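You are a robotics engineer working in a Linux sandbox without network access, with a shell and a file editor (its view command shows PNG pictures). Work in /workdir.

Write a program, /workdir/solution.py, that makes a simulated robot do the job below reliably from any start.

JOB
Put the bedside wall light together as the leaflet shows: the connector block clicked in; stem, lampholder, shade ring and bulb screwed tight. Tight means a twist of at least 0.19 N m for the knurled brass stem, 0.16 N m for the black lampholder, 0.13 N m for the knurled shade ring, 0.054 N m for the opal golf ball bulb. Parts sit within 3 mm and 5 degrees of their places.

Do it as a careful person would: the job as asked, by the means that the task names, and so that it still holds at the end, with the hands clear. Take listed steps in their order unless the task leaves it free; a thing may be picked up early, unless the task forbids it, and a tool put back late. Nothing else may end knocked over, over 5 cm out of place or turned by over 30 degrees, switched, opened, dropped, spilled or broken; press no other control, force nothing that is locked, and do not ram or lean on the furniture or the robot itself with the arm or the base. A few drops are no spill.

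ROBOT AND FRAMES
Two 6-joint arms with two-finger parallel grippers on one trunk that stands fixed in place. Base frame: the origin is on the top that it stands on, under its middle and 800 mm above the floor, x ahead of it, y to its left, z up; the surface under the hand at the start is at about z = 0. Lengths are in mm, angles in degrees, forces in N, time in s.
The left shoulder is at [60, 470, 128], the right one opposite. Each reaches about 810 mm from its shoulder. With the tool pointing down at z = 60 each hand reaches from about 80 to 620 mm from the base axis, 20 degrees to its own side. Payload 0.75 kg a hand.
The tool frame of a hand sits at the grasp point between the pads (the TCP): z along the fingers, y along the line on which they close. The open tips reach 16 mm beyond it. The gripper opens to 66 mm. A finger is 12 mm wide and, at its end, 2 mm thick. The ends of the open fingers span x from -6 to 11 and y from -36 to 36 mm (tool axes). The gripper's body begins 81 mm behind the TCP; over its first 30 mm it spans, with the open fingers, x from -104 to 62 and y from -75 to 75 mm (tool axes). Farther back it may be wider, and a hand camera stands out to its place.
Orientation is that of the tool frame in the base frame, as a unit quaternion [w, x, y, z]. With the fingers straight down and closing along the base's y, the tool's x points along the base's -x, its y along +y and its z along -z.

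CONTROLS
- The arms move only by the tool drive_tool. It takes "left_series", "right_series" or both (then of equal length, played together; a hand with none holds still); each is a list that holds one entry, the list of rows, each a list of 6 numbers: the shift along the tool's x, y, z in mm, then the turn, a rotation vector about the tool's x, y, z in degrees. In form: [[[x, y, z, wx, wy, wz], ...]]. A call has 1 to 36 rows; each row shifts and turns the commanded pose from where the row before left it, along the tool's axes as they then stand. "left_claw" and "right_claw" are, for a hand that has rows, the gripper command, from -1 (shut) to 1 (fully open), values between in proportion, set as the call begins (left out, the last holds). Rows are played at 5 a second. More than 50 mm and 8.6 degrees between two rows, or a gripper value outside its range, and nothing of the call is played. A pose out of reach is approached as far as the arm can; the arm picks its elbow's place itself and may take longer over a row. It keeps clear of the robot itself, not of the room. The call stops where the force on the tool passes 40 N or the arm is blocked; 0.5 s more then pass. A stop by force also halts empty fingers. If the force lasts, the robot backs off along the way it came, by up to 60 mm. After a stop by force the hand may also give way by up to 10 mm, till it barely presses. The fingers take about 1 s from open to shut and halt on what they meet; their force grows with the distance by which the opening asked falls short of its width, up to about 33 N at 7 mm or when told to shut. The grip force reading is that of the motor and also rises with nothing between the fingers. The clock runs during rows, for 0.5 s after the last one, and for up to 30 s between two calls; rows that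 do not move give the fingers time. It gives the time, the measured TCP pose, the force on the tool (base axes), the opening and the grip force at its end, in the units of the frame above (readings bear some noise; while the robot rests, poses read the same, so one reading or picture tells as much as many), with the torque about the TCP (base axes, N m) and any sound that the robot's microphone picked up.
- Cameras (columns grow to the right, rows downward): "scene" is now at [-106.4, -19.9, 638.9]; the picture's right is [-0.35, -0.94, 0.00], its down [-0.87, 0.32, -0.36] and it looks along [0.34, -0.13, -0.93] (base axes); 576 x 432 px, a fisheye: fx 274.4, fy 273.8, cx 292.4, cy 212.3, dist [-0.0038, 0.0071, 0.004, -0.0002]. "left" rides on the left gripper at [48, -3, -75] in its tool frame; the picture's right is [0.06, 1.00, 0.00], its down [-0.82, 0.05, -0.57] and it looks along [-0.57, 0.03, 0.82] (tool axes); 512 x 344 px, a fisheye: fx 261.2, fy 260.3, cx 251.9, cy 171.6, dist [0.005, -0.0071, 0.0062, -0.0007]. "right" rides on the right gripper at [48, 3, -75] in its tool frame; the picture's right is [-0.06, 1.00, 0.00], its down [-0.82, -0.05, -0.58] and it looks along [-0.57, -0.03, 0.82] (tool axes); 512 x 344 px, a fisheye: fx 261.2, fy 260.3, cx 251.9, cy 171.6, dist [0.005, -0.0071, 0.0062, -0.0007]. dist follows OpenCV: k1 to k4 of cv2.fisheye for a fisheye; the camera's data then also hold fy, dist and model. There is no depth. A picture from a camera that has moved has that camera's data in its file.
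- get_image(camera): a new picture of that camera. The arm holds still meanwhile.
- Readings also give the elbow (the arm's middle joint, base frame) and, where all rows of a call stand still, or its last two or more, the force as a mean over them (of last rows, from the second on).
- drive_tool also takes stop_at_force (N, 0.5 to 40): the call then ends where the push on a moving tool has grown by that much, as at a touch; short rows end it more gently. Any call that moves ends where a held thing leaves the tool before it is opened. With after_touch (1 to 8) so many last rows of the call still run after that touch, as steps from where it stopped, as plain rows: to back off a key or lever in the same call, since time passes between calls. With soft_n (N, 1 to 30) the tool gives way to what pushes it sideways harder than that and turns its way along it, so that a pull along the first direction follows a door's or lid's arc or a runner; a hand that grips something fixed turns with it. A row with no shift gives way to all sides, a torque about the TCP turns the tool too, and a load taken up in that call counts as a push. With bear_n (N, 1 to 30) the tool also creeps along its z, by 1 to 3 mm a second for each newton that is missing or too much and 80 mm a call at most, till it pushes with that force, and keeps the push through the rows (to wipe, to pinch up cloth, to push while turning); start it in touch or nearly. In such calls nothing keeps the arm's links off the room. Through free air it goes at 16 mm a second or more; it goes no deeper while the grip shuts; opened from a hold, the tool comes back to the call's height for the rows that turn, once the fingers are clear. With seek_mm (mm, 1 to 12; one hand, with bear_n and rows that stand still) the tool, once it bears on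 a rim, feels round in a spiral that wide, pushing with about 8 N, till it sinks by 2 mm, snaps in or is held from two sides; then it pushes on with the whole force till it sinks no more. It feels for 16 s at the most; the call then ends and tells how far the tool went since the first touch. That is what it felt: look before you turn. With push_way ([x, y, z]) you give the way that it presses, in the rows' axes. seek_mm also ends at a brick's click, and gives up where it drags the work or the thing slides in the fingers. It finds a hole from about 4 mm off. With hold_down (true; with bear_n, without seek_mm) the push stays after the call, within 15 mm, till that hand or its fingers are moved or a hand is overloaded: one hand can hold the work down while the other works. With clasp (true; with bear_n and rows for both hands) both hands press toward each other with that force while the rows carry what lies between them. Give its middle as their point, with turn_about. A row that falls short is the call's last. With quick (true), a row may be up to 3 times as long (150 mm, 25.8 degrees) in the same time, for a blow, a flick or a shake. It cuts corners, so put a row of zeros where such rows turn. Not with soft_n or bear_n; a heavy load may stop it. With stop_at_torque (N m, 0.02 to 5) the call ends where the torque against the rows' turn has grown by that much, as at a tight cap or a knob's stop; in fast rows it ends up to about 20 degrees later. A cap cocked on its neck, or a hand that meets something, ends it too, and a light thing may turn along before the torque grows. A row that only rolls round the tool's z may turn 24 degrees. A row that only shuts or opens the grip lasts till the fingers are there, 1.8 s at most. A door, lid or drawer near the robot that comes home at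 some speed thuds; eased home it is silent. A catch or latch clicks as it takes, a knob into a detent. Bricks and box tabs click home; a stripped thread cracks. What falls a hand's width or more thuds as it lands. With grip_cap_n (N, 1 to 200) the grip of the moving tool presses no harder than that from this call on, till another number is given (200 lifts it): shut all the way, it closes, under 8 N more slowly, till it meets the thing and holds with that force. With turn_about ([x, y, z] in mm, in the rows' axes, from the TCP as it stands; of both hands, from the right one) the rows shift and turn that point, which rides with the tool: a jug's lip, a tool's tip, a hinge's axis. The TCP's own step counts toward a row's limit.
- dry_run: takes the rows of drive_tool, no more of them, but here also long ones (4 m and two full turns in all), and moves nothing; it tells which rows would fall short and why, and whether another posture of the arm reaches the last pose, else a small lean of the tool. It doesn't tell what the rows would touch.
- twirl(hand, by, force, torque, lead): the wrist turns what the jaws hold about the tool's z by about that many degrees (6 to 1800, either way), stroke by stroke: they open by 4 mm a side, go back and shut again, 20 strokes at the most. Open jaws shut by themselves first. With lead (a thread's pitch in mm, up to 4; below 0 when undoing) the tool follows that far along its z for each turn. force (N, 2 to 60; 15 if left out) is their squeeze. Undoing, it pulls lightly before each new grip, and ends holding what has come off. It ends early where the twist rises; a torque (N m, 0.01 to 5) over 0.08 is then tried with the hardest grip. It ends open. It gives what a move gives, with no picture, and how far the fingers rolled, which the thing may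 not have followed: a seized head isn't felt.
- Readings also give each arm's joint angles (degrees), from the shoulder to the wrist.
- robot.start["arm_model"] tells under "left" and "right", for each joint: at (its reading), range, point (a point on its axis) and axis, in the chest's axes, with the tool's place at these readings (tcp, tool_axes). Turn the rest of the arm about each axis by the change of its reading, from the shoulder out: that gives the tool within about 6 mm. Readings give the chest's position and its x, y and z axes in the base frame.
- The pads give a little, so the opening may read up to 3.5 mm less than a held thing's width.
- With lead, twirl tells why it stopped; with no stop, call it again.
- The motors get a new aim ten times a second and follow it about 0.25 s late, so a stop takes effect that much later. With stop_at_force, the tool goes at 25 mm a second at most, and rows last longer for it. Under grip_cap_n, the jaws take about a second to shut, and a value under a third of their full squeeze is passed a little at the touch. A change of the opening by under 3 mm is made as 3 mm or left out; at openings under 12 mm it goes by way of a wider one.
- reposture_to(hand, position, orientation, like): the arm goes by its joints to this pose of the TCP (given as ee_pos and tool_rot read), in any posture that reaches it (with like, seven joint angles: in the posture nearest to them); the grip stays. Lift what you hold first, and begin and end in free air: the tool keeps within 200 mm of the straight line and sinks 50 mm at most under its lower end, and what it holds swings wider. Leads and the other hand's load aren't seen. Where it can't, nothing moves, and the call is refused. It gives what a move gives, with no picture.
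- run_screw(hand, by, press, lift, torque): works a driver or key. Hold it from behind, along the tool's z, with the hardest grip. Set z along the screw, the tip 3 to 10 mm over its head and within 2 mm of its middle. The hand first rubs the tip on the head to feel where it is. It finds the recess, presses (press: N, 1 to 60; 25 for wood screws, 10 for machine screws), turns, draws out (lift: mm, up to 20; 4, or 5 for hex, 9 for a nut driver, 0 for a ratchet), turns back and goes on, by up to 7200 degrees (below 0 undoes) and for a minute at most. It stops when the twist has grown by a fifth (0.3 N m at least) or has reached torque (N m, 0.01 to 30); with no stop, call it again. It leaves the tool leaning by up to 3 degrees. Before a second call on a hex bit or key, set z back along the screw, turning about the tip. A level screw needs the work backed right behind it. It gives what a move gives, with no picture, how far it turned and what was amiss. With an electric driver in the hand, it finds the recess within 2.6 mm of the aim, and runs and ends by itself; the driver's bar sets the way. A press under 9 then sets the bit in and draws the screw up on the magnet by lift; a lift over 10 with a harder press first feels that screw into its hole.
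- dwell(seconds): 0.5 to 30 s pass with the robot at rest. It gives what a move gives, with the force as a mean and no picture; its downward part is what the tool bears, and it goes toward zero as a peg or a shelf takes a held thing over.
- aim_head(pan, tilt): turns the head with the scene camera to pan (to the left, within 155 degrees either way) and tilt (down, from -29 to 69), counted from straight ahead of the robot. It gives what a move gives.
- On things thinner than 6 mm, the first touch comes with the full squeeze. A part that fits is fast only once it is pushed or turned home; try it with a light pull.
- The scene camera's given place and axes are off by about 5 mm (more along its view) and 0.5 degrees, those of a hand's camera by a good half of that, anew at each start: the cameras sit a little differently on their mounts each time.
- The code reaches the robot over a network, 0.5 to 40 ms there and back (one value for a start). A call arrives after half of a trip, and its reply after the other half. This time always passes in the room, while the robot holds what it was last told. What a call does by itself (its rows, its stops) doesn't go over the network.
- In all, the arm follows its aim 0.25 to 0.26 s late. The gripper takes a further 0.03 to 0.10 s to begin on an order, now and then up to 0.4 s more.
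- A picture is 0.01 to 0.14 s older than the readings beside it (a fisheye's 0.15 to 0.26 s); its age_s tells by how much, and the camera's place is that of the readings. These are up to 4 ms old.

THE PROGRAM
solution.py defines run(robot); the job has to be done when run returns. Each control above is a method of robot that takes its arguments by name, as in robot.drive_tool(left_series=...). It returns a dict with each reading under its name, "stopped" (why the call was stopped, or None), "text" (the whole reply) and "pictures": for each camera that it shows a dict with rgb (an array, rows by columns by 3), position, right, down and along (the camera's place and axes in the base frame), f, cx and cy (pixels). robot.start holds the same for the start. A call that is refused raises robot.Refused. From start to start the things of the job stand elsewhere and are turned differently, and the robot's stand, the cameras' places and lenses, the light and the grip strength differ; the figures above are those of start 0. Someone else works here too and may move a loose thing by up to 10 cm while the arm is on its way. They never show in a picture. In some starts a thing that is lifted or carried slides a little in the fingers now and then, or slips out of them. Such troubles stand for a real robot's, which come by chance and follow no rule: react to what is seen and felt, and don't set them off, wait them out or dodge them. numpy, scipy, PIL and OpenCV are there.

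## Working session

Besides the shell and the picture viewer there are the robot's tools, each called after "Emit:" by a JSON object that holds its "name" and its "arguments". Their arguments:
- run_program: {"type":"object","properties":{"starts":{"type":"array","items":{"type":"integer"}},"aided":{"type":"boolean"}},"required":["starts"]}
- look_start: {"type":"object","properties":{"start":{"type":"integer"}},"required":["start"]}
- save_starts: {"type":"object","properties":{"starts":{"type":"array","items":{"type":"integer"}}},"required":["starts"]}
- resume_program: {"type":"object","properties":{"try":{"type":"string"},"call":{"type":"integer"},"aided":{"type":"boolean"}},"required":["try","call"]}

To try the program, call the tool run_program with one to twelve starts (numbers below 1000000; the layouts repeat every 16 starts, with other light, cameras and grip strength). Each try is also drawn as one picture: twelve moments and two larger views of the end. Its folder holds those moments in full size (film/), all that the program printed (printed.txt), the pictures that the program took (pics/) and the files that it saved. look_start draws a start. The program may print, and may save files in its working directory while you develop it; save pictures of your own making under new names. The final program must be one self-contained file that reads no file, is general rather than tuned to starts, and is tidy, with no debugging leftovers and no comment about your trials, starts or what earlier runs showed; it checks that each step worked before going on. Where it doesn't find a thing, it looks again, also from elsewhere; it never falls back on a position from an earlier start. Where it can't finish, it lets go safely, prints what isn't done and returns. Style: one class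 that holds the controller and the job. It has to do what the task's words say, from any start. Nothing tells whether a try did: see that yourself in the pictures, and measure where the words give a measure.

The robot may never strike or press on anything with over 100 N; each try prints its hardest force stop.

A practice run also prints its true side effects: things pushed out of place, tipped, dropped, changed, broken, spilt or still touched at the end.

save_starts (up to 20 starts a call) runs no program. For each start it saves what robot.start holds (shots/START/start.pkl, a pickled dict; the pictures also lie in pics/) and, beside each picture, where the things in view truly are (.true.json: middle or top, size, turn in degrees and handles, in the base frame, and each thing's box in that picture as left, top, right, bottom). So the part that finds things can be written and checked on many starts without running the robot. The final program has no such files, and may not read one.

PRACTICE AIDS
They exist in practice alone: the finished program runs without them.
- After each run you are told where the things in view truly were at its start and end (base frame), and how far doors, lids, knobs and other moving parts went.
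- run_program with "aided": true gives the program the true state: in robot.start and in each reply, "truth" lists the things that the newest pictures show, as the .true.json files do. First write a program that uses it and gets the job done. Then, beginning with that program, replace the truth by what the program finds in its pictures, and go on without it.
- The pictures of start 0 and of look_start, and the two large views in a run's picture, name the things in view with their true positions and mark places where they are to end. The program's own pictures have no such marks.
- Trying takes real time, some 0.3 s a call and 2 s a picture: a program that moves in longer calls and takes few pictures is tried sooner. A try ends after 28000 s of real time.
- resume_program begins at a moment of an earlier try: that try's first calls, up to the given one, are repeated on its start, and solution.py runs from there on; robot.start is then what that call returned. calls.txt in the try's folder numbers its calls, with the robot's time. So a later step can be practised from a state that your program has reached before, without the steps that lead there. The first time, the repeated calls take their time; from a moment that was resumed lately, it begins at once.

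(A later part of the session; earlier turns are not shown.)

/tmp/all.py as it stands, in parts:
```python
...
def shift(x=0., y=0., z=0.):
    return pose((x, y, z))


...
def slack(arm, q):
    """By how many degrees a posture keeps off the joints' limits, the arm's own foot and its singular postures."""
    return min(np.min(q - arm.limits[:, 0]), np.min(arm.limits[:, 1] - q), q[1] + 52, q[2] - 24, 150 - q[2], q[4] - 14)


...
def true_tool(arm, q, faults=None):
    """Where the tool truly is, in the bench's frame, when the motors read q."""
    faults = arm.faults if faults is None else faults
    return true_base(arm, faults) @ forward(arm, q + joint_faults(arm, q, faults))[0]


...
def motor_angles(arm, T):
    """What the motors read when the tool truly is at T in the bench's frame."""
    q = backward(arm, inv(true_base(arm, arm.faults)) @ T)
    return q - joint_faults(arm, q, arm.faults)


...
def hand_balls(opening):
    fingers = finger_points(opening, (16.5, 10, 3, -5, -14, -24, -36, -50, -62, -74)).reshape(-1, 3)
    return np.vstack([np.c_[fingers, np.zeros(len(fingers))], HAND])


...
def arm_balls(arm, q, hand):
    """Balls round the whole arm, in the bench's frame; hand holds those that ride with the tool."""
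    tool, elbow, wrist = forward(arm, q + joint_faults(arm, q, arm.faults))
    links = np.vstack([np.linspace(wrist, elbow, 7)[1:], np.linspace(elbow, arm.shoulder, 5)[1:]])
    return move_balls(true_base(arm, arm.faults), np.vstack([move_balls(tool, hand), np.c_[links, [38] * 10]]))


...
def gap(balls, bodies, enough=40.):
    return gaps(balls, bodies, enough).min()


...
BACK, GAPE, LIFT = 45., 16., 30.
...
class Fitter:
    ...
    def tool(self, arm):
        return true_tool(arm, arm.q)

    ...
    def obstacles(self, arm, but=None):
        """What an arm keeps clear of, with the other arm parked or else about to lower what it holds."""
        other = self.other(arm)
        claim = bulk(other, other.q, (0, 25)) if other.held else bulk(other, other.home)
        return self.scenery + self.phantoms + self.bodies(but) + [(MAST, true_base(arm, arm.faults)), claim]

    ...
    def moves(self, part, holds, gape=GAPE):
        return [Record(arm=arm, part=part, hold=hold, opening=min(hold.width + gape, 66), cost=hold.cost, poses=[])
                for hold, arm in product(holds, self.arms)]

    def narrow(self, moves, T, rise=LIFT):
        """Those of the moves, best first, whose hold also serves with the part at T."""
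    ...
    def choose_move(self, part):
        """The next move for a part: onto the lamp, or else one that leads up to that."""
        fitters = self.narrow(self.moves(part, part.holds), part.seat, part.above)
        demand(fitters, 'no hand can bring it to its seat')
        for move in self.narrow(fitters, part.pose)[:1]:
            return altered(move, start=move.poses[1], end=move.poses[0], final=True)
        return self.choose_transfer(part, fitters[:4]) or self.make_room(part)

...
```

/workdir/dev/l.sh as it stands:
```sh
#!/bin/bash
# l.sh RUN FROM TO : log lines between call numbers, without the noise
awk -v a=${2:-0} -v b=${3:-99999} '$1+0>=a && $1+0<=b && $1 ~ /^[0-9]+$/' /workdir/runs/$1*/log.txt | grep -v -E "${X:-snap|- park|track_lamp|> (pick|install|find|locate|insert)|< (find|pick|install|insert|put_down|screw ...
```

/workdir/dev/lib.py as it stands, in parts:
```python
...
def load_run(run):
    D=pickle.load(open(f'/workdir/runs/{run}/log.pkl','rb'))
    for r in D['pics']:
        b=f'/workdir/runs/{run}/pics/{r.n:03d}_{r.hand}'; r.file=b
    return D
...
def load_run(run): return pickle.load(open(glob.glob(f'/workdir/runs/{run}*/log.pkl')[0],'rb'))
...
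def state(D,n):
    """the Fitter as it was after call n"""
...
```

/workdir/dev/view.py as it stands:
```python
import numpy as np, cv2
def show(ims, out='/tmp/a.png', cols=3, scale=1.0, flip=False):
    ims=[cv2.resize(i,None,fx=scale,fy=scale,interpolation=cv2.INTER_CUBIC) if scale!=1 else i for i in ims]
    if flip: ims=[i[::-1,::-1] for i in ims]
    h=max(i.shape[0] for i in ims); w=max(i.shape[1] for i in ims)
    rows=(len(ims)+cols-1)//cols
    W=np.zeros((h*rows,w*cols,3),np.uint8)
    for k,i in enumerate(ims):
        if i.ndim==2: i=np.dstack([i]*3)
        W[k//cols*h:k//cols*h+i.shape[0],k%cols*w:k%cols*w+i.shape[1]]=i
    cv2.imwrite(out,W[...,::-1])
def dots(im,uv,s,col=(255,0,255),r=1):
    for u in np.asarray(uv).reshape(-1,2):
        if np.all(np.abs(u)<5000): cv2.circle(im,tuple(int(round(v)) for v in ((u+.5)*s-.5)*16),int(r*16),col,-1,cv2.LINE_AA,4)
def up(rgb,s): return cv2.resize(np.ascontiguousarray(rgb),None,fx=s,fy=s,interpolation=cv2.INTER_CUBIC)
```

Emit:
{"name": "run_program", "arguments": {"starts": [24,44,32,41,42,43,45,46], "aided": true}}

```text
start 24: the program ran to its end; ended at 1442 s after 707 calls; force stops 0; side effects: none; picture: runs/030_start24/film.png
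truly, at the start (base frame, mm): brass wall light cover middle [295.0, 250.0, 25.0], turned -90.0 degrees; brass lampholder cup middle [410.0, 58.0, 20.0], turned -89.0 degrees; enamel dish shade middle [355.0, -155.0, 25.0], turned -90.0 degrees; lever connector block middle [210.0, 223.0, 19.0], turned 25.0 degrees; knurled brass stem middle [237.0, 84.0, 25.0], turned -155.0 degrees; black lampholder middle [371.0, 278.0, 31.0], turned 139.0 degrees; knurled shade ring middle [196.0, -111.0, 19.0], turned 37.0 degrees; opal golf ball bulb middle [310.0, -319.0, 27.0], turned -150.0 degrees; oak wall light pattress middle [310.0, 40.0, 40.0], turned -90.0 degrees; wall kit board middle [310.0, 40.0, 14.0], turned -90.0 degrees; arbor press ram middle [525.0, -280.0, 190.0], slid to -0.0 (shut 0.0, open 40.0); drill driver chuck middle [387.0, 460.0, 208.0], turned to -0.0 degrees (shut 0.0, open 360.0); bedside wall light leaflet middle [568.0, 58.0, 133.0], turned -90.0 degrees; fluted dowel middle [525.0, -280.0, 82.0], slid to 0.0 (shut 0.0, open 25.0); drill driver trigger middle [482.0, 460.0, 160.0], slid to -0.0 (shut 0.0, open 8.0); drill driver direction switch middle [512.0, 456.0, 175.0], slid to 0.0 (shut 0.0, open 8.0)
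truly, at the end (base frame, mm): brass wall light cover middle [311.0, 39.0, 43.0], turned 90.0 degrees; brass lampholder cup middle [311.0, 39.0, 104.0], turned -144.0 degrees; enamel dish shade middle [311.0, 40.0, 132.0], turned 50.0 degrees; knurled brass stem middle [310.0, 39.0, 83.0], turned -5.0 degrees; black lampholder middle [310.0, 39.0, 124.0], turned -59.0 degrees; knurled shade ring middle [310.0, 39.0, 129.0], turned -21.0 degrees; opal golf ball bulb middle [310.0, 39.0, 169.0], turned -149.0 degrees; glue gun switch middle [300.0, -570.0, 149.0], turned to -8.0 degrees (shut -8.0, open 8.0); drill driver chuck middle [387.0, 460.0, 208.0], turned to -0.0 degrees (shut 0.0, open 360.0); glue gun middle [286.0, -546.0, 73.0], turned -150.0 degrees
truly, parts that move: arbor press ram slides from 0 (shut) to 40 (open) mm: -0 at the start, -0 to -0 on the way, -0 at the end; drill driver chuck turns from 0 (shut) to 360 (open) degrees: -0 at the start, -0 to -0 on the way, -0 at the end; fluted dowel slides from 0 (shut) to 25 (open) mm: 0 at the start, 0 to 0 on the way, 0 at the end; drill driver trigger slides from 0 (shut) to 8 (open) mm: -0 at the start, -0 to -0 on the way, -0 at the end; drill driver direction switch slides from 0 (shut) to 8 (open) mm: 0 at the start, 0 to 0 on the way, 0 at the end; glue gun switch turns from -8 (shut) to 8 (open) degrees: -8 at the start, -8 to -8 on the way, -8 at the end; glue gun trigger slides from 0 (shut) to 12 (open) mm: -0 at the start, -0 to -0 on the way, -0 at the end; drill driver battery release button slides from 0 (shut) to 4 (open) mm: -0 at the start, -0 to -0 on the way, -0 at the end
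connector block: fitted
brass cover: fitted
stem: fitted
cup: it has been moved
cup: fitted
lampholder: fitted
shade: fitted
shade ring: it is no longer on its thread
shade ring: fitted
bulb: fitted
The wall light is put together.

start 44: the program ran to its end; ended at 1322 s after 630 calls; force stops 0; side effects: none; picture: runs/030_start44/film.png
truly, at the start (base frame, mm): brass wall light cover middle [365.0, 42.0, 25.0], turned -83.0 degrees; brass lampholder cup middle [225.0, 176.0, 20.0], turned 83.0 degrees; enamel dish shade middle [288.0, -191.0, 25.0], turned 86.0 degrees; lever connector block middle [164.0, 19.0, 19.0], turned -169.0 degrees; knurled brass stem middle [171.0, 279.0, 25.0], turned -9.0 degrees; black lampholder middle [366.0, 241.0, 31.0], turned -54.0 degrees; knurled shade ring middle [129.0, -145.0, 19.0], turned 144.0 degrees; opal golf ball bulb middle [391.0, -322.0, 29.0], turned -73.0 degrees; arbor press ram middle [475.0, -330.0, 190.0], slid to -0.0 (shut 0.0, open 40.0); oak wall light pattress middle [260.0, -10.0, 40.0], turned -90.0 degrees; bedside wall light leaflet middle [535.0, 15.0, 133.0], turned -88.0 degrees; wall kit board middle [260.0, -10.0, 14.0], turned -90.0 degrees; drill driver chuck middle [337.0, 410.0, 208.0], turned to -0.0 degrees (shut 0.0, open 360.0); dowel joint block middle [475.0, -330.0, 50.0], turned -90.0 degrees; laser level switch middle [540.0, 300.0, 88.0], turned to -8.0 degrees (shut -8.0, open 8.0); drill driver trigger middle [432.0, 410.0, 160.0], slid to -0.0 (shut 0.0, open 8.0)
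truly, at the end (base frame, mm): brass wall light cover middle [260.0, -11.0, 43.0], turned -90.0 degrees; brass lampholder cup middle [259.0, -11.0, 104.0], turned 74.0 degrees; enamel dish shade middle [261.0, -11.0, 132.0], turned 78.0 degrees; knurled brass stem middle [260.0, -10.0, 83.0], turned -76.0 degrees; black lampholder middle [260.0, -10.0, 124.0], turned -172.0 degrees; knurled shade ring middle [260.0, -10.0, 129.0], turned -67.0 degrees; opal golf ball bulb middle [260.0, -10.0, 169.0], turned -108.0 degrees; drill driver chuck middle [337.0, 410.0, 208.0], turned to -0.0 degrees (shut 0.0, open 360.0); glue gun switch middle [250.0, -620.0, 149.0], turned to -8.0 degrees (shut -8.0, open 8.0); oak wall light pattress middle [260.0, -10.0, 40.0], turned -91.0 degrees; wall kit board middle [260.0, -10.0, 14.0], turned -90.0 degrees; glue gun middle [236.0, -596.0, 73.0], turned -150.0 degrees; drill driver trigger middle [432.0, 410.0, 160.0], slid to -0.0 (shut 0.0, open 8.0)
truly, parts that move: arbor press ram slides from 0 (shut) to 40 (open) mm: -0 at the start, -0 to -0 on the way, -0 at the end; drill driver chuck turns from 0 (shut) to 360 (open) degrees: -0 at the start, -0 to -0 on the way, -0 at the end; laser level switch turns from -8 (shut) to 8 (open) degrees: -8 at the start, -8 to -8 on the way, -8 at the end; drill driver trigger slides from 0 (shut) to 8 (open) mm: -0 at the start, -0 to -0 on the way, -0 at the end; drill driver direction switch slides from 0 (shut) to 8 (open) mm: 0 at the start, 0 to 0 on the way, 0 at the end; drill driver battery release button slides from 0 (shut) to 4 (open) mm: -0 at the start, -0 to -0 on the way, -0 at the end; glue gun switch turns from -8 (shut) to 8 (open) degrees: -8 at the start, -8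 to -8 on the way, -8 at the end; arbor press lever turns from 0 (shut) to 100 (open) degrees: -0 at the start, -0 to -0 on the way, -0 at the end
connector block: fitted
brass cover: fitted
stem: fitted
cup: fitted
lampholder: fitted
shade: fitted
shade ring: fitted
bulb: fitted
The wall light is put together.

start 32: the program ran to its end; ended at 1286 s after 617 calls; force stops 0; side effects: none; picture: runs/030_start32/film.png
truly, at the start (base frame, mm): brass wall light cover middle [245.0, 200.0, 25.0], turned -90.0 degrees; brass lampholder cup middle [325.0, 123.0, 20.0], turned -23.0 degrees; enamel dish shade middle [305.0, -205.0, 25.0], turned -90.0 degrees; lever connector block middle [151.0, 187.0, 19.0], turned -117.0 degrees; knurled brass stem middle [154.0, 0.0, 25.0], turned -1.0 degrees; black lampholder middle [361.0, 205.0, 31.0], turned 139.0 degrees; knurled shade ring middle [261.0, -323.0, 19.0], turned -8.0 degrees; opal golf ball bulb middle [370.0, -323.0, 30.0], turned 170.0 degrees; arbor press ram middle [475.0, -330.0, 190.0], slid to -0.0 (shut 0.0, open 40.0); oak wall light pattress middle [260.0, -10.0, 40.0], turned -90.0 degrees; wall kit board middle [260.0, -10.0, 14.0], turned -90.0 degrees; arbor press lever middle [525.0, -378.0, 308.0], turned to -0.0 degrees (shut 0.0, open 100.0); fluted dowel middle [475.0, -330.0, 82.0], slid to 0.0 (shut 0.0, open 25.0); bedside wall light leaflet middle [524.0, 12.0, 133.0], turned -90.0 degrees; dowel joint block middle [475.0, -330.0, 50.0], turned -90.0 degrees; glue gun switch middle [250.0, -620.0, 149.0], turned to -8.0 degrees (shut -8.0, open 8.0)
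truly, at the end (base frame, mm): brass wall light cover middle [262.0, -11.0, 43.0], turned -91.0 degrees; enamel dish shade middle [260.0, -9.0, 132.0], turned -26.0 degrees; knurled brass stem middle [261.0, -10.0, 83.0], turned -7.0 degrees; black lampholder middle [261.0, -10.0, 124.0], turned -35.0 degrees; knurled shade ring middle [261.0, -10.0, 129.0], turned 172.0 degrees; opal golf ball bulb middle [261.0, -10.0, 169.0], turned -37.0 degrees; drill driver chuck middle [337.0, 410.0, 208.0], turned to -0.0 degrees (shut 0.0, open 360.0); glue gun switch middle [250.0, -620.0, 149.0], turned to -8.0 degrees (shut -8.0, open 8.0); glue gun trigger middle [241.0, -604.0, 85.0], slid to -0.0 (shut 0.0, open 12.0); oak wall light pattress middle [261.0, -10.0, 40.0], turned -90.0 degrees; wall kit board middle [260.0, -10.0, 14.0], turned -90.0 degrees
truly, parts that move: arbor press ram slides from 0 (shut) to 40 (open) mm: -0 at the start, -0 to -0 on the way, -0 at the end; arbor press lever turns from 0 (shut) to 100 (open) degrees: -0 at the start, -0 to -0 on the way, -0 at the end; fluted dowel slides from 0 (shut) to 25 (open) mm: 0 at the start, 0 to 0 on the way, 0 at the end; glue gun switch turns from -8 (shut) to 8 (open) degrees: -8 at the start, -8 to -8 on the way, -8 at the end; drill driver chuck turns from 0 (shut) to 360 (open) degrees: -0 at the start, -0 to -0 on the way, -0 at the end; drill driver trigger slides from 0 (shut) to 8 (open) mm: -0 at the start, -0 to -0 on the way, -0 at the end; drill driver battery release button slides from 0 (shut) to 4 (open) mm: -0 at the start, -0 to -0 on the way, -0 at the end; glue gun trigger slides from 0 (shut) to 12 (open) mm: -0 at the start, -0 to -0 on the way, -0 at the end
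connector block: fitted
brass cover: fitted
stem: fitted
cup: fitted
lampholder: fitted
shade: fitted
shade ring: fitted
bulb: fitted
The wall light is put together.

start 41: the program ran to its end; ended at 1033 s after 480 calls; force stops 0; side effects: none; picture: runs/030_start41/film.png
truly, at the start (base frame, mm): brass wall light cover middle [350.0, 190.0, 25.0], turned 8.0 degrees; brass lampholder cup middle [408.0, 73.0, 20.0], turned -44.0 degrees; enamel dish shade middle [355.0, -155.0, 25.0], turned -90.0 degrees; lever connector block middle [236.0, 67.0, 19.0], turned 140.0 degrees; knurled brass stem middle [236.0, 136.0, 25.0], turned 37.0 degrees; black lampholder middle [427.0, 260.0, 31.0], turned -97.0 degrees; knurled shade ring middle [193.0, -110.0, 19.0], turned -123.0 degrees; opal golf ball bulb middle [325.0, -298.0, 35.0], turned -171.0 degrees; oak wall light pattress middle [310.0, 40.0, 40.0], turned -90.0 degrees; wall kit board middle [310.0, 40.0, 14.0], turned -90.0 degrees; arbor press ram middle [525.0, -280.0, 190.0], slid to -0.0 (shut 0.0, open 40.0); fluted dowel middle [525.0, -280.0, 82.0], slid to 0.0 (shut 0.0, open 25.0); bedside wall light leaflet middle [566.0, 49.0, 133.0], turned -90.0 degrees; dowel joint block middle [525.0, -280.0, 50.0], turned -90.0 degrees; arbor press lever middle [575.0, -328.0, 308.0], turned to -0.0 degrees (shut 0.0, open 100.0); drill driver chuck middle [387.0, 460.0, 208.0], turned to -0.0 degrees (shut 0.0, open 360.0)
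truly, at the end (base frame, mm): brass wall light cover middle [313.0, 37.0, 43.0], turned -90.0 degrees; enamel dish shade middle [313.0, 38.0, 132.0], turned 13.0 degrees; black lampholder middle [312.0, 38.0, 124.0], turned -35.0 degrees; knurled shade ring middle [193.0, -110.0, 19.0], turned -123.0 degrees; opal golf ball bulb middle [325.0, -298.0, 35.0], turned -171.0 degrees; drill driver chuck middle [387.0, 460.0, 208.0], turned to -0.0 degrees (shut 0.0, open 360.0); glue gun switch middle [300.0, -570.0, 149.0], turned to -8.0 degrees (shut -8.0, open 8.0); oak wall light pattress middle [312.0, 38.0, 40.0], turned -90.0 degrees
truly, parts that move: arbor press ram slides from 0 (shut) to 40 (open) mm: -0 at the start, -0 to -0 on the way, -0 at the end; fluted dowel slides from 0 (shut) to 25 (open) mm: 0 at the start, 0 to 0 on the way, 0 at the end; arbor press lever turns from 0 (shut) to 100 (open) degrees: -0 at the start, -0 to -0 on the way, -0 at the end; drill driver chuck turns from 0 (shut) to 360 (open) degrees: -0 at the start, -0 to -0 on the way, -0 at the end; glue gun switch turns from -8 (shut) to 8 (open) degrees: -8 at the start, -8 to -8 on the way, -8 at the end; glue gun trigger slides from 0 (shut) to 12 (open) mm: -0 at the start, -0 to -0 on the way, -0 at the end; drill driver direction switch slides from 0 (shut) to 8 (open) mm: 0 at the start, 0 to 0 on the way, 0 at the end; drill driver battery release button slides from 0 (shut) to 4 (open) mm: -0 at the start, -0 to -0 on the way, -0 at the end
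connector block: fitted
brass cover: fitted
stem: fitted
cup: fitted
lampholder: fitted
shade: it has been moved
shade: fitted
shade ring: the arm has no free way
shade ring: the arm has no free way
shade ring: the arm has no free way
shade ring: the arm has no free way
Stopped: dev: too many setbacks.
Not done: shade ring, bulb.

start 42: the program ran to its end; ended at 1318 s after 620 calls; force stops 0; side effects: none; picture: runs/030_start42/film.png
truly, at the start (base frame, mm): brass wall light cover middle [245.0, 200.0, 25.0], turned -90.0 degrees; brass lampholder cup middle [354.0, -29.0, 20.0], turned 3.0 degrees; enamel dish shade middle [305.0, -205.0, 25.0], turned -90.0 degrees; lever connector block middle [171.0, 110.0, 19.0], turned -10.0 degrees; knurled brass stem middle [180.0, 275.0, 24.0], turned 3.0 degrees; black lampholder middle [371.0, 69.0, 31.0], turned -60.0 degrees; knurled shade ring middle [145.0, -155.0, 19.0], turned -40.0 degrees; opal golf ball bulb middle [364.0, -356.0, 30.0], turned -81.0 degrees; oak wall light pattress middle [260.0, -10.0, 40.0], turned -90.0 degrees; wall kit board middle [260.0, -10.0, 14.0], turned -90.0 degrees; bedside wall light leaflet middle [525.0, 6.0, 133.0], turned -90.0 degrees; drill driver chuck middle [337.0, 410.0, 208.0], turned to -0.0 degrees (shut 0.0, open 360.0); arbor press ram middle [475.0, -330.0, 190.0], slid to -0.0 (shut 0.0, open 40.0); drill driver trigger middle [432.0, 410.0, 160.0], slid to -0.0 (shut 0.0, open 8.0); drill driver direction switch middle [462.0, 406.0, 175.0], slid to 0.0 (shut 0.0, open 8.0); drill driver middle [445.0, 410.0, 144.0], turned 90.0 degrees
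truly, at the end (base frame, mm): brass wall light cover middle [260.0, -12.0, 43.0], turned -90.0 degrees; enamel dish shade middle [259.0, -12.0, 132.0], turned 98.0 degrees; knurled brass stem middle [259.0, -11.0, 83.0], turned -170.0 degrees; black lampholder middle [259.0, -11.0, 124.0], turned 174.0 degrees; knurled shade ring middle [259.0, -11.0, 129.0], turned 84.0 degrees; opal golf ball bulb middle [259.0, -11.0, 169.0], turned 68.0 degrees; drill driver chuck middle [337.0, 410.0, 208.0], turned to -0.0 degrees (shut 0.0, open 360.0); oak wall light pattress middle [259.0, -11.0, 40.0], turned -90.0 degrees; glue gun switch middle [250.0, -620.0, 149.0], turned to -8.0 degrees (shut -8.0, open 8.0); wall kit board middle [260.0, -10.0, 14.0], turned -90.0 degrees
truly, parts that move: drill driver chuck turns from 0 (shut) to 360 (open) degrees: -0 at the start, -0 to -0 on the way, -0 at the end; arbor press ram slides from 0 (shut) to 40 (open) mm: -0 at the start, -0 to -0 on the way, -0 at the end; drill driver trigger slides from 0 (shut) to 8 (open) mm: -0 at the start, -0 to -0 on the way, -0 at the end; drill driver direction switch slides from 0 (shut) to 8 (open) mm: 0 at the start, 0 to 0 on the way, 0 at the end; drill driver battery release button slides from 0 (shut) to 4 (open) mm: -0 at the start, -0 to -0 on the way, -0 at the end; glue gun switch turns from -8 (shut) to 8 (open) degrees: -8 at the start, -8 to -8 on the way, -8 at the end; arbor press lever turns from 0 (shut) to 100 (open) degrees: -0 at the start, -0 to -0 on the way, -0 at the end; laser level switch turns from -8 (shut) to 8 (open) degrees: -8 at the start, -8 to -8 on the way, -8 at the end
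connector block: fitted
brass cover: fitted
stem: fitted
cup: fitted
lampholder: fitted
shade: fitted
shade ring: fitted
bulb: fitted
The wall light is put together.

start 43: the program ran to its end; ended at 1331 s after 629 calls; force stops 0; side effects: none; picture: runs/030_start43/film.png
truly, at the start (base frame, mm): brass wall light cover middle [307.0, 212.0, 25.0], turned 83.0 degrees; brass lampholder cup middle [428.0, 205.0, 20.0], turned 93.0 degrees; enamel dish shade middle [355.0, -155.0, 25.0], turned -90.0 degrees; lever connector block middle [289.0, 307.0, 19.0], turned -2.0 degrees; knurled brass stem middle [227.0, 140.0, 24.0], turned 46.0 degrees; black lampholder middle [392.0, 289.0, 31.0], turned -126.0 degrees; knurled shade ring middle [243.0, -88.0, 19.0], turned -76.0 degrees; opal golf ball bulb middle [321.0, -311.0, 30.0], turned -91.0 degrees; arbor press ram middle [525.0, -280.0, 190.0], slid to -0.0 (shut 0.0, open 40.0); drill driver chuck middle [387.0, 460.0, 208.0], turned to -0.0 degrees (shut 0.0, open 360.0); oak wall light pattress middle [310.0, 40.0, 40.0], turned -90.0 degrees; fluted dowel middle [525.0, -280.0, 82.0], slid to 0.0 (shut 0.0, open 25.0); wall kit board middle [310.0, 40.0, 14.0], turned -90.0 degrees; drill driver trigger middle [482.0, 460.0, 160.0], slid to -0.0 (shut 0.0, open 8.0); drill driver direction switch middle [512.0, 456.0, 175.0], slid to 0.0 (shut 0.0, open 8.0); bedside wall light leaflet middle [581.0, 64.0, 133.0], turned -87.0 degrees
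truly, at the end (base frame, mm): brass wall light cover middle [311.0, 41.0, 43.0], turned 90.0 degrees; brass lampholder cup middle [310.0, 41.0, 104.0], turned -170.0 degrees; enamel dish shade middle [310.0, 41.0, 132.0], turned -100.0 degrees; knurled brass stem middle [310.0, 40.0, 83.0], turned -27.0 degrees; black lampholder middle [310.0, 40.0, 124.0], turned -99.0 degrees; knurled shade ring middle [310.0, 40.0, 129.0], turned 153.0 degrees; opal golf ball bulb middle [310.0, 40.0, 169.0], turned -172.0 degrees; glue gun switch middle [300.0, -570.0, 149.0], turned to -8.0 degrees (shut -8.0, open 8.0); drill driver chuck middle [387.0, 460.0, 208.0], turned to -0.0 degrees (shut 0.0, open 360.0); glue gun middle [286.0, -546.0, 73.0], turned -150.0 degrees; oak wall light pattress middle [310.0, 40.0, 40.0], turned -90.0 degrees
truly, parts that move: arbor press ram slides from 0 (shut) to 40 (open) mm: -0 at the start, -0 to -0 on the way, -0 at the end; drill driver chuck turns from 0 (shut) to 360 (open) degrees: -0 at the start, -0 to -0 on the way, -0 at the end; fluted dowel slides from 0 (shut) to 25 (open) mm: 0 at the start, 0 to 0 on the way, 0 at the end; drill driver trigger slides from 0 (shut) to 8 (open) mm: -0 at the start, -0 to -0 on the way, -0 at the end; drill driver direction switch slides from 0 (shut) to 8 (open) mm: 0 at the start, 0 to 0 on the way, 0 at the end; arbor press lever turns from 0 (shut) to 100 (open) degrees: -0 at the start, -0 to -0 on the way, -0 at the end; glue gun switch turns from -8 (shut) to 8 (open) degrees: -8 at the start, -8 to -8 on the way, -8 at the end; glue gun trigger slides from 0 (shut) to 12 (open) mm: -0 at the start, -0 to -0 on the way, -0 at the end
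connector block: fitted
brass cover: it slipped out of the fingers
brass cover: fitted
stem: fitted
cup: fitted
lampholder: fitted
shade: fitted
shade ring: fitted
bulb: fitted
The wall light is put together.

start 45: the program ran to its end; ended at 1268 s after 579 calls; force stops 0; side effects: none; picture: runs/030_start45/film.png
truly, at the start (base frame, mm): brass wall light cover middle [305.0, 283.0, 25.0], turned -114.0 degrees; brass lampholder cup middle [398.0, 99.0, 20.0], turned -118.0 degrees; enamel dish shade middle [355.0, -105.0, 25.0], turned -90.0 degrees; lever connector block middle [213.0, 373.0, 19.0], turned 156.0 degrees; knurled brass stem middle [221.0, 303.0, 25.0], turned 166.0 degrees; black lampholder middle [397.0, 276.0, 31.0], turned 143.0 degrees; knurled shade ring middle [216.0, 1.0, 19.0], turned -179.0 degrees; opal golf ball bulb middle [333.0, -413.0, 18.0], turned 149.0 degrees; oak wall light pattress middle [310.0, 90.0, 40.0], turned -90.0 degrees; wall kit board middle [310.0, 90.0, 14.0], turned -90.0 degrees; drill driver chuck middle [387.0, 510.0, 208.0], turned to -0.0 degrees (shut 0.0, open 360.0); bedside wall light leaflet middle [560.0, 90.0, 133.0], turned -90.0 degrees; arbor press ram middle [525.0, -230.0, 190.0], slid to -0.0 (shut 0.0, open 40.0); drill driver trigger middle [482.0, 510.0, 160.0], slid to -0.0 (shut 0.0, open 8.0); drill driver middle [495.0, 510.0, 144.0], turned 90.0 degrees; fluted dowel middle [525.0, -230.0, 82.0], slid to 0.0 (shut 0.0, open 25.0)
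truly, at the end (base frame, mm): brass wall light cover middle [311.0, 89.0, 43.0], turned -90.0 degrees; brass lampholder cup middle [311.0, 89.0, 104.0], turned -172.0 degrees; enamel dish shade middle [311.0, 88.0, 132.0], turned -44.0 degrees; knurled brass stem middle [311.0, 89.0, 83.0], turned -7.0 degrees; black lampholder middle [311.0, 89.0, 124.0], turned -41.0 degrees; knurled shade ring middle [311.0, 89.0, 129.0], turned 25.0 degrees; opal golf ball bulb middle [311.0, 89.0, 169.0], turned 56.0 degrees; glue gun switch middle [300.0, -520.0, 149.0], turned to -8.0 degrees (shut -8.0, open 8.0); glue gun trigger middle [291.0, -504.0, 85.0], slid to -0.0 (shut 0.0, open 12.0); oak wall light pattress middle [311.0, 89.0, 40.0], turned -90.0 degrees; glue gun middle [286.0, -496.0, 73.0], turned -150.0 degrees; wall kit board middle [311.0, 89.0, 14.0], turned -90.0 degrees
truly, parts that move: drill driver chuck turns from 0 (shut) to 360 (open) degrees: -0 at the start, -0 to -0 on the way, -0 at the end; arbor press ram slides from 0 (shut) to 40 (open) mm: -0 at the start, -0 to -0 on the way, -0 at the end; drill driver trigger slides from 0 (shut) to 8 (open) mm: -0 at the start, -0 to -0 on the way, -0 at the end; fluted dowel slides from 0 (shut) to 25 (open) mm: 0 at the start, 0 to 0 on the way, 0 at the end; drill driver battery release button slides from 0 (shut) to 4 (open) mm: -0 at the start, -0 to -0 on the way, -0 at the end; glue gun switch turns from -8 (shut) to 8 (open) degrees: -8 at the start, -8 to -8 on the way, -8 at the end; glue gun trigger slides from 0 (shut) to 12 (open) mm: -0 at the start, -0 to -0 on the way, -0 at the end; laser level switch turns from -8 (shut) to 8 (open) degrees: -8 at the start, -8 to -8 on the way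, -8 at the end
connector block: fitted
brass cover: fitted
stem: fitted
cup: fitted
lampholder: fitted
shade: fitted
shade ring: fitted
bulb: the fingers slid off it
bulb: fitted
The wall light is put together.

start 46: the program ran to its end; ended at 1285 s after 589 calls; force stops 0; side effects: none; picture: runs/030_start46/film.png
truly, at the start (base frame, mm): brass wall light cover middle [245.0, 200.0, 25.0], turned -90.0 degrees; brass lampholder cup middle [372.0, 142.0, 20.0], turned -96.0 degrees; enamel dish shade middle [305.0, -205.0, 25.0], turned -90.0 degrees; lever connector block middle [177.0, 239.0, 19.0], turned -23.0 degrees; knurled brass stem middle [168.0, 58.0, 25.0], turned -70.0 degrees; black lampholder middle [335.0, -47.0, 31.0], turned -175.0 degrees; knurled shade ring middle [153.0, -133.0, 19.0], turned 79.0 degrees; opal golf ball bulb middle [357.0, -367.0, 27.0], turned -152.0 degrees; arbor press ram middle [475.0, -330.0, 190.0], slid to -0.0 (shut 0.0, open 40.0); arbor press lever middle [525.0, -378.0, 308.0], turned to -0.0 degrees (shut 0.0, open 100.0); fluted dowel middle [475.0, -330.0, 82.0], slid to 0.0 (shut 0.0, open 25.0); glue gun switch middle [250.0, -620.0, 149.0], turned to -8.0 degrees (shut -8.0, open 8.0); spare battery release button middle [461.0, -625.0, 65.0], slid to -0.0 (shut 0.0, open 4.0); dowel joint block middle [475.0, -330.0, 50.0], turned -90.0 degrees; spare battery middle [520.0, -625.0, 77.0], turned -90.0 degrees; glue gun trigger middle [241.0, -604.0, 85.0], slid to -0.0 (shut 0.0, open 12.0)
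truly, at the end (base frame, mm): brass wall light cover middle [261.0, -11.0, 43.0], turned -90.0 degrees; brass lampholder cup middle [261.0, -10.0, 104.0], turned -134.0 degrees; enamel dish shade middle [262.0, -10.0, 132.0], turned 98.0 degrees; knurled brass stem middle [261.0, -10.0, 83.0], turned 180.0 degrees; black lampholder middle [261.0, -10.0, 124.0], turned 54.0 degrees; knurled shade ring middle [261.0, -10.0, 129.0], turned -162.0 degrees; opal golf ball bulb middle [261.0, -10.0, 169.0], turned 32.0 degrees; drill driver chuck middle [337.0, 410.0, 208.0], turned to -0.0 degrees (shut 0.0, open 360.0); glue gun switch middle [250.0, -620.0, 149.0], turned to -8.0 degrees (shut -8.0, open 8.0); oak wall light pattress middle [261.0, -10.0, 40.0], turned -90.0 degrees; wall kit board middle [260.0, -10.0, 14.0], turned -90.0 degrees; glue gun middle [236.0, -596.0, 73.0], turned -150.0 degrees
truly, parts that move: arbor press ram slides from 0 (shut) to 40 (open) mm: -0 at the start, -0 to -0 on the way, -0 at the end; arbor press lever turns from 0 (shut) to 100 (open) degrees: -0 at the start, -0 to -0 on the way, -0 at the end; fluted dowel slides from 0 (shut) to 25 (open) mm: 0 at the start, 0 to 0 on the way, 0 at the end; glue gun switch turns from -8 (shut) to 8 (open) degrees: -8 at the start, -8 to -8 on the way, -8 at the end; spare battery release button slides from 0 (shut) to 4 (open) mm: -0 at the start, -0 to -0 on the way, -0 at the end; glue gun trigger slides from 0 (shut) to 12 (open) mm: -0 at the start, -0 to -0 on the way, -0 at the end; drill driver chuck turns from 0 (shut) to 360 (open) degrees: -0 at the start, -0 to -0 on the way, -0 at the end; drill driver trigger slides from 0 (shut) to 8 (open) mm: -0 at the start, -0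 to -0 on the way, -0 at the end
connector block: fitted
brass cover: fitted
stem: fitted
cup: fitted
lampholder: fitted
shade: fitted
shade ring: fitted
bulb: fitted
The wall light is put together.
```

```bash
cd /workdir; grep -E "XX|!! " runs/030_*/log.txt | grep -v -E "torque grew|snap|click" | sed -E 's/ +/ /g; s/runs.030_//; s/.log.txt//' | cut -c1-200; n=$(grep -m1 "no free way" runs/030_start41/log.txt | awk '{print $1}'); X=zzz dev/l.sh 030_start41 $((n-12)) $((n+3))
```

```text
start24: 236 480 XX confirm it has been moved [l [100.5 17.2 78.3] t0 r-8 o65.7 F[-6.8 9.0 -1.2] tw-0.02]
start24: 543 1079 XX regrip it is no longer on its thread [l [ -1.1 -1.0 163.7] t0 r-165 o27.0 F[-2.9 2.0 2.1] tw0.04]
start41: 366 784 XX confirm it has been moved [r [ -37.2 -116.5 64.5] t58 r-137 o34.9 F[1.4 1.9 2.5] tw0.02]
start41: 462 957 XX pick the arm has no free way
start41: 468 982 XX pick the arm has no free way
start41: 474 1007 XX pick the arm has no free way
start41: 480 1033 XX pick the arm has no free way
start41: 480 1033 XX recover dev: too many setbacks
start43: 80 176 !! stopped in row 6 (left hand): the held thing left the tool; the commanded pose is now the measured one | None
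start43: 80 178 XX carry it slipped out of the fingers [l [ 10.5 95.9 105.7] t1 r42 o0.0 F[-1.2 -0.7 0.0] tw0.01]
start45: 532 1150 XX stroke the fingers slid off it [l [ -2.2 2.1 188.0] t1 r164 o41.0 F[-1.4 2.5 0.8] tw0.03]
 451 921 . snap right [-113.3 -102.7 257.5] sd [3.9 2.7] [-7.0 8.3] False
 451 921 > track_lamp right
 453 924 . snap right [-62.0 -160.7 151.4] SIGHT sd [3.6 2.2] [-7.5 9.9] True
 453 924 < track_lamp 
 455 929 . snap right [50.0 -92.8 300.5] sd [3.6 2.2] [-7.5 9.9] True
 455 929 fit shade <[0.0 0.0 120.0] t0.0 h0> -> <[1.4 1.4 120.3] t0.5 h-0> 0.94 of 277
 455 929 fit shade <[0.0 0.0 129.7] t0.0 h0> -> <[1.3 1.3 120.5] t0.5 h-0> 0.94 of 277
 455 929 fit shade <[0.0 0.0 139.3] t0.0 h0> -> <[1.1 1.0 137.0] t3.9 h-0> 0.10 of 268
 455 929 fit shade <[0.0 0.0 149.0] t0.0 h0> -> <[-0.1 0.3 145.0] t0.8 h0> 0.15 of 279
 455 929 < inspect True shade: mine [1.4 1.4 132.6] t0.5 ERR [0.4 1.4 0.6] t0 y13 
 455 929 < fit cpu 9
 455 929 > fit shade ring
 455 929 == MARK find shade ring
 455 929 > find shade ring
 456 933 - park 
 457 933 - survey 
 457 933 > locate shade ring [-120.1 -148.5 17.3]
 459 938 . snap right [-143.3 -185.3 159.0] SIGHT sd [3.6 2.2] [-8.2 9.0] True
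 461 945 . snap right [-115.6 -107.0 159.1] sd [3.6 2.2] [-8.2 9.0] True
 461 945 < locate True shade ring: mine [-120.6 -147.2 18.0] t0.0 ERR [-1.6 0.8 -1.0] t0 y-123 
 461 945 < find cpu 4
 461 945 - choose_move move(shade ring left tilt 15 w 43 final False <[-120.6 -147.2 11.6] t0.0 h165> -> <[-105.0 150.0 11.0] t0.0 h-120>) cpu 5
 461 945 > pick move(shade ring left tilt 15 w 43 final False <[-120.6 -147.2 11.6] t0.0 h165> -> <[-105.0 150.0 11.0] t0.0 h-120>)
 462 957 - park 
 462 957 XX pick the arm has no free way
 462 957 > recover move(shade ring left tilt 15 w 43 final False <[-120.6 -147.2 11.6] t0.0 h165> -> <[-105.0 150.0 11.0] t0.0 h-120>)
 462 957 < recover 
 462 957 == MARK find shade ring
 462 957 > find shade ring
 463 957 - survey 
 463 957 > locate shade ring [-120.1 -148.5 17.3]
 465 963 . snap right [-143.2 -185.8 157.7] SIGHT sd [3.6 2.1] [-8.0 9.0] True
```

```bash
cd /workdir && cat > /tmp/t13.py <<'E'
exec(open('/workdir/dev/lib.py').read())
D=load_run('030_start41'); s=state(D,462); part=s.parts[6]; part.pose=[r for r in D['pics'] if r.n>462][0].poses[part.name]
L,R=s.arms; print(L.q,R.q,R.home)
fitters=s.narrow(s.moves(part,part.holds),part.seat,part.above); print([(m.arm.hand,round(m.cost,1)) for m in fitters])
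mv=s.choose_move(part); print(mv.arm.hand,mv.hold.tilt,mv.cost)
goal=motor_angles(L,mv.start@mv.hold.tool@shift(z=-BACK)); print(goal)
bodies=s.obstacles(L); hand=hand_balls(66)
names=['tools','glue','leaflet','table','bench']+[p.name for p in s.parts]+['mast','other']
for q in (L.q,goal): print({n:round(float(gap(arm_balls(L,q,hand),[b])),0) for n,b in zip(names,bodies) if gap(arm_balls(L,q,hand),[b])<40})
for k in np.linspace(0,1,9):
    q=L.q+k*(goal-L.q); print(k,true_tool(L,q)[:3,3],{n:round(float(gap(arm_balls(L,q,hand),[b])),0) for n,b in zip(names,bodies) if gap(arm_balls(L,q,hand),[b])<40})
for h in (90,160,250,290):
    l=motor_angles(L,shift(z=h-true_tool(L,goal)[2,3])@true_tool(L,goal)); print(h,l,slack(L,l),true_tool(L,l)[:3,3],{n:round(float(gap(arm_balls(L,l,hand),[b])),0) for n,b in zip(names,bodies) if gap(arm_balls(L,l,hand),[b])<40})
print([(m.arm.hand,m.hold.tilt,round(m.cost,1)) for m in s.narrow(s.moves(part,part.holds+part.spare),part.pose)])
E
python3 /tmp/t13.py
```

```text
[107.61 -30.8  116.99  -0.17  93.74   0.72] [107.92 -30.3  116.89  -0.15  93.65   0.62] [107.55 -30.35 116.96   0.    93.39   0.55]
[('left', np.float64(1.3))]
left 15 7.69174040722614
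[  81.43   48.06   44.72  -10.13   82.45 -108.83]
{}
{'shade ring': 36.0, 'mast': 33.0}
0.0 [-313.25  233.24  237.12] {}
0.125 [-311.88  178.03  245.96] {}
0.25 [-304.61  121.17  246.02] {}
0.375 [-290.95   64.66  237.2 ] {'mast': 9.0}
0.5 [-270.77   10.58  219.66] {'mast': -23.0}
0.625 [-244.37  -39.02  193.81] {'mast': -44.0}
0.75 [-212.42  -82.23  160.31] {'mast': -27.0}
0.875 [-175.92 -117.36  120.07] {'mast': 2.0}
1.0 [-136.19 -143.     74.17] {'shade ring': 36.0, 'mast': 33.0}
90 [  81.42   47.92   41.96  -10.05   85.27 -109.52] 17.9619679221056 [-136.19 -143.     90.  ] {'mast': 33.0}
160 [  81.37   56.53   11.64  -10.48  106.34 -114.68] -12.357349368223437 [-136.34 -141.88  159.55] {'mast': 33.0}
250 [  81.29   49.1    11.63  -11.1   113.54 -116.68] -12.369164008736075 [-140.77 -108.4   230.53] {'mast': 9.0}
290 [  81.26   46.09   11.63  -11.43  116.44 -117.54] -12.374817249590034 [-142.9   -92.34  257.86] {'mast': 1.0}
[('right', 0, np.float64(0.4)), ('right', 0, np.float64(1.4)), ('right', 0, np.float64(1.9)), ('right', 15, np.float64(2.6)), ('right', 15, np.float64(3.1)), ('left', 15, np.float64(3.6)), ('left', 15, np.float64(3.8)), ('right', 15, np.float64(3.8)), ('left', 15, np.float64(4.1)), ('right', 30, np.float64(4.1)), ('left', 15, np.float64(4.3)), ('right', 15, np.float64(4.3)), ('right', 30, np.float64(4.6)), ('left', 30, np.float64(5.0)), ('right', 45, np.float64(5.2)), ('left', 30, np.float64(5.5)), ('right', 45, np.float64(5.7)), ('left', 30, np.float64(5.9)), ('right', 30, np.float64(7.0)), ('right', 45, np.float64(8.5)), ('left', 45, np.float64(9.0)), ('left', 45, np.float64(9.4)), ('left', 45, np.float64(10.8)), ('right', 60, np.float64(11.1))]
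```

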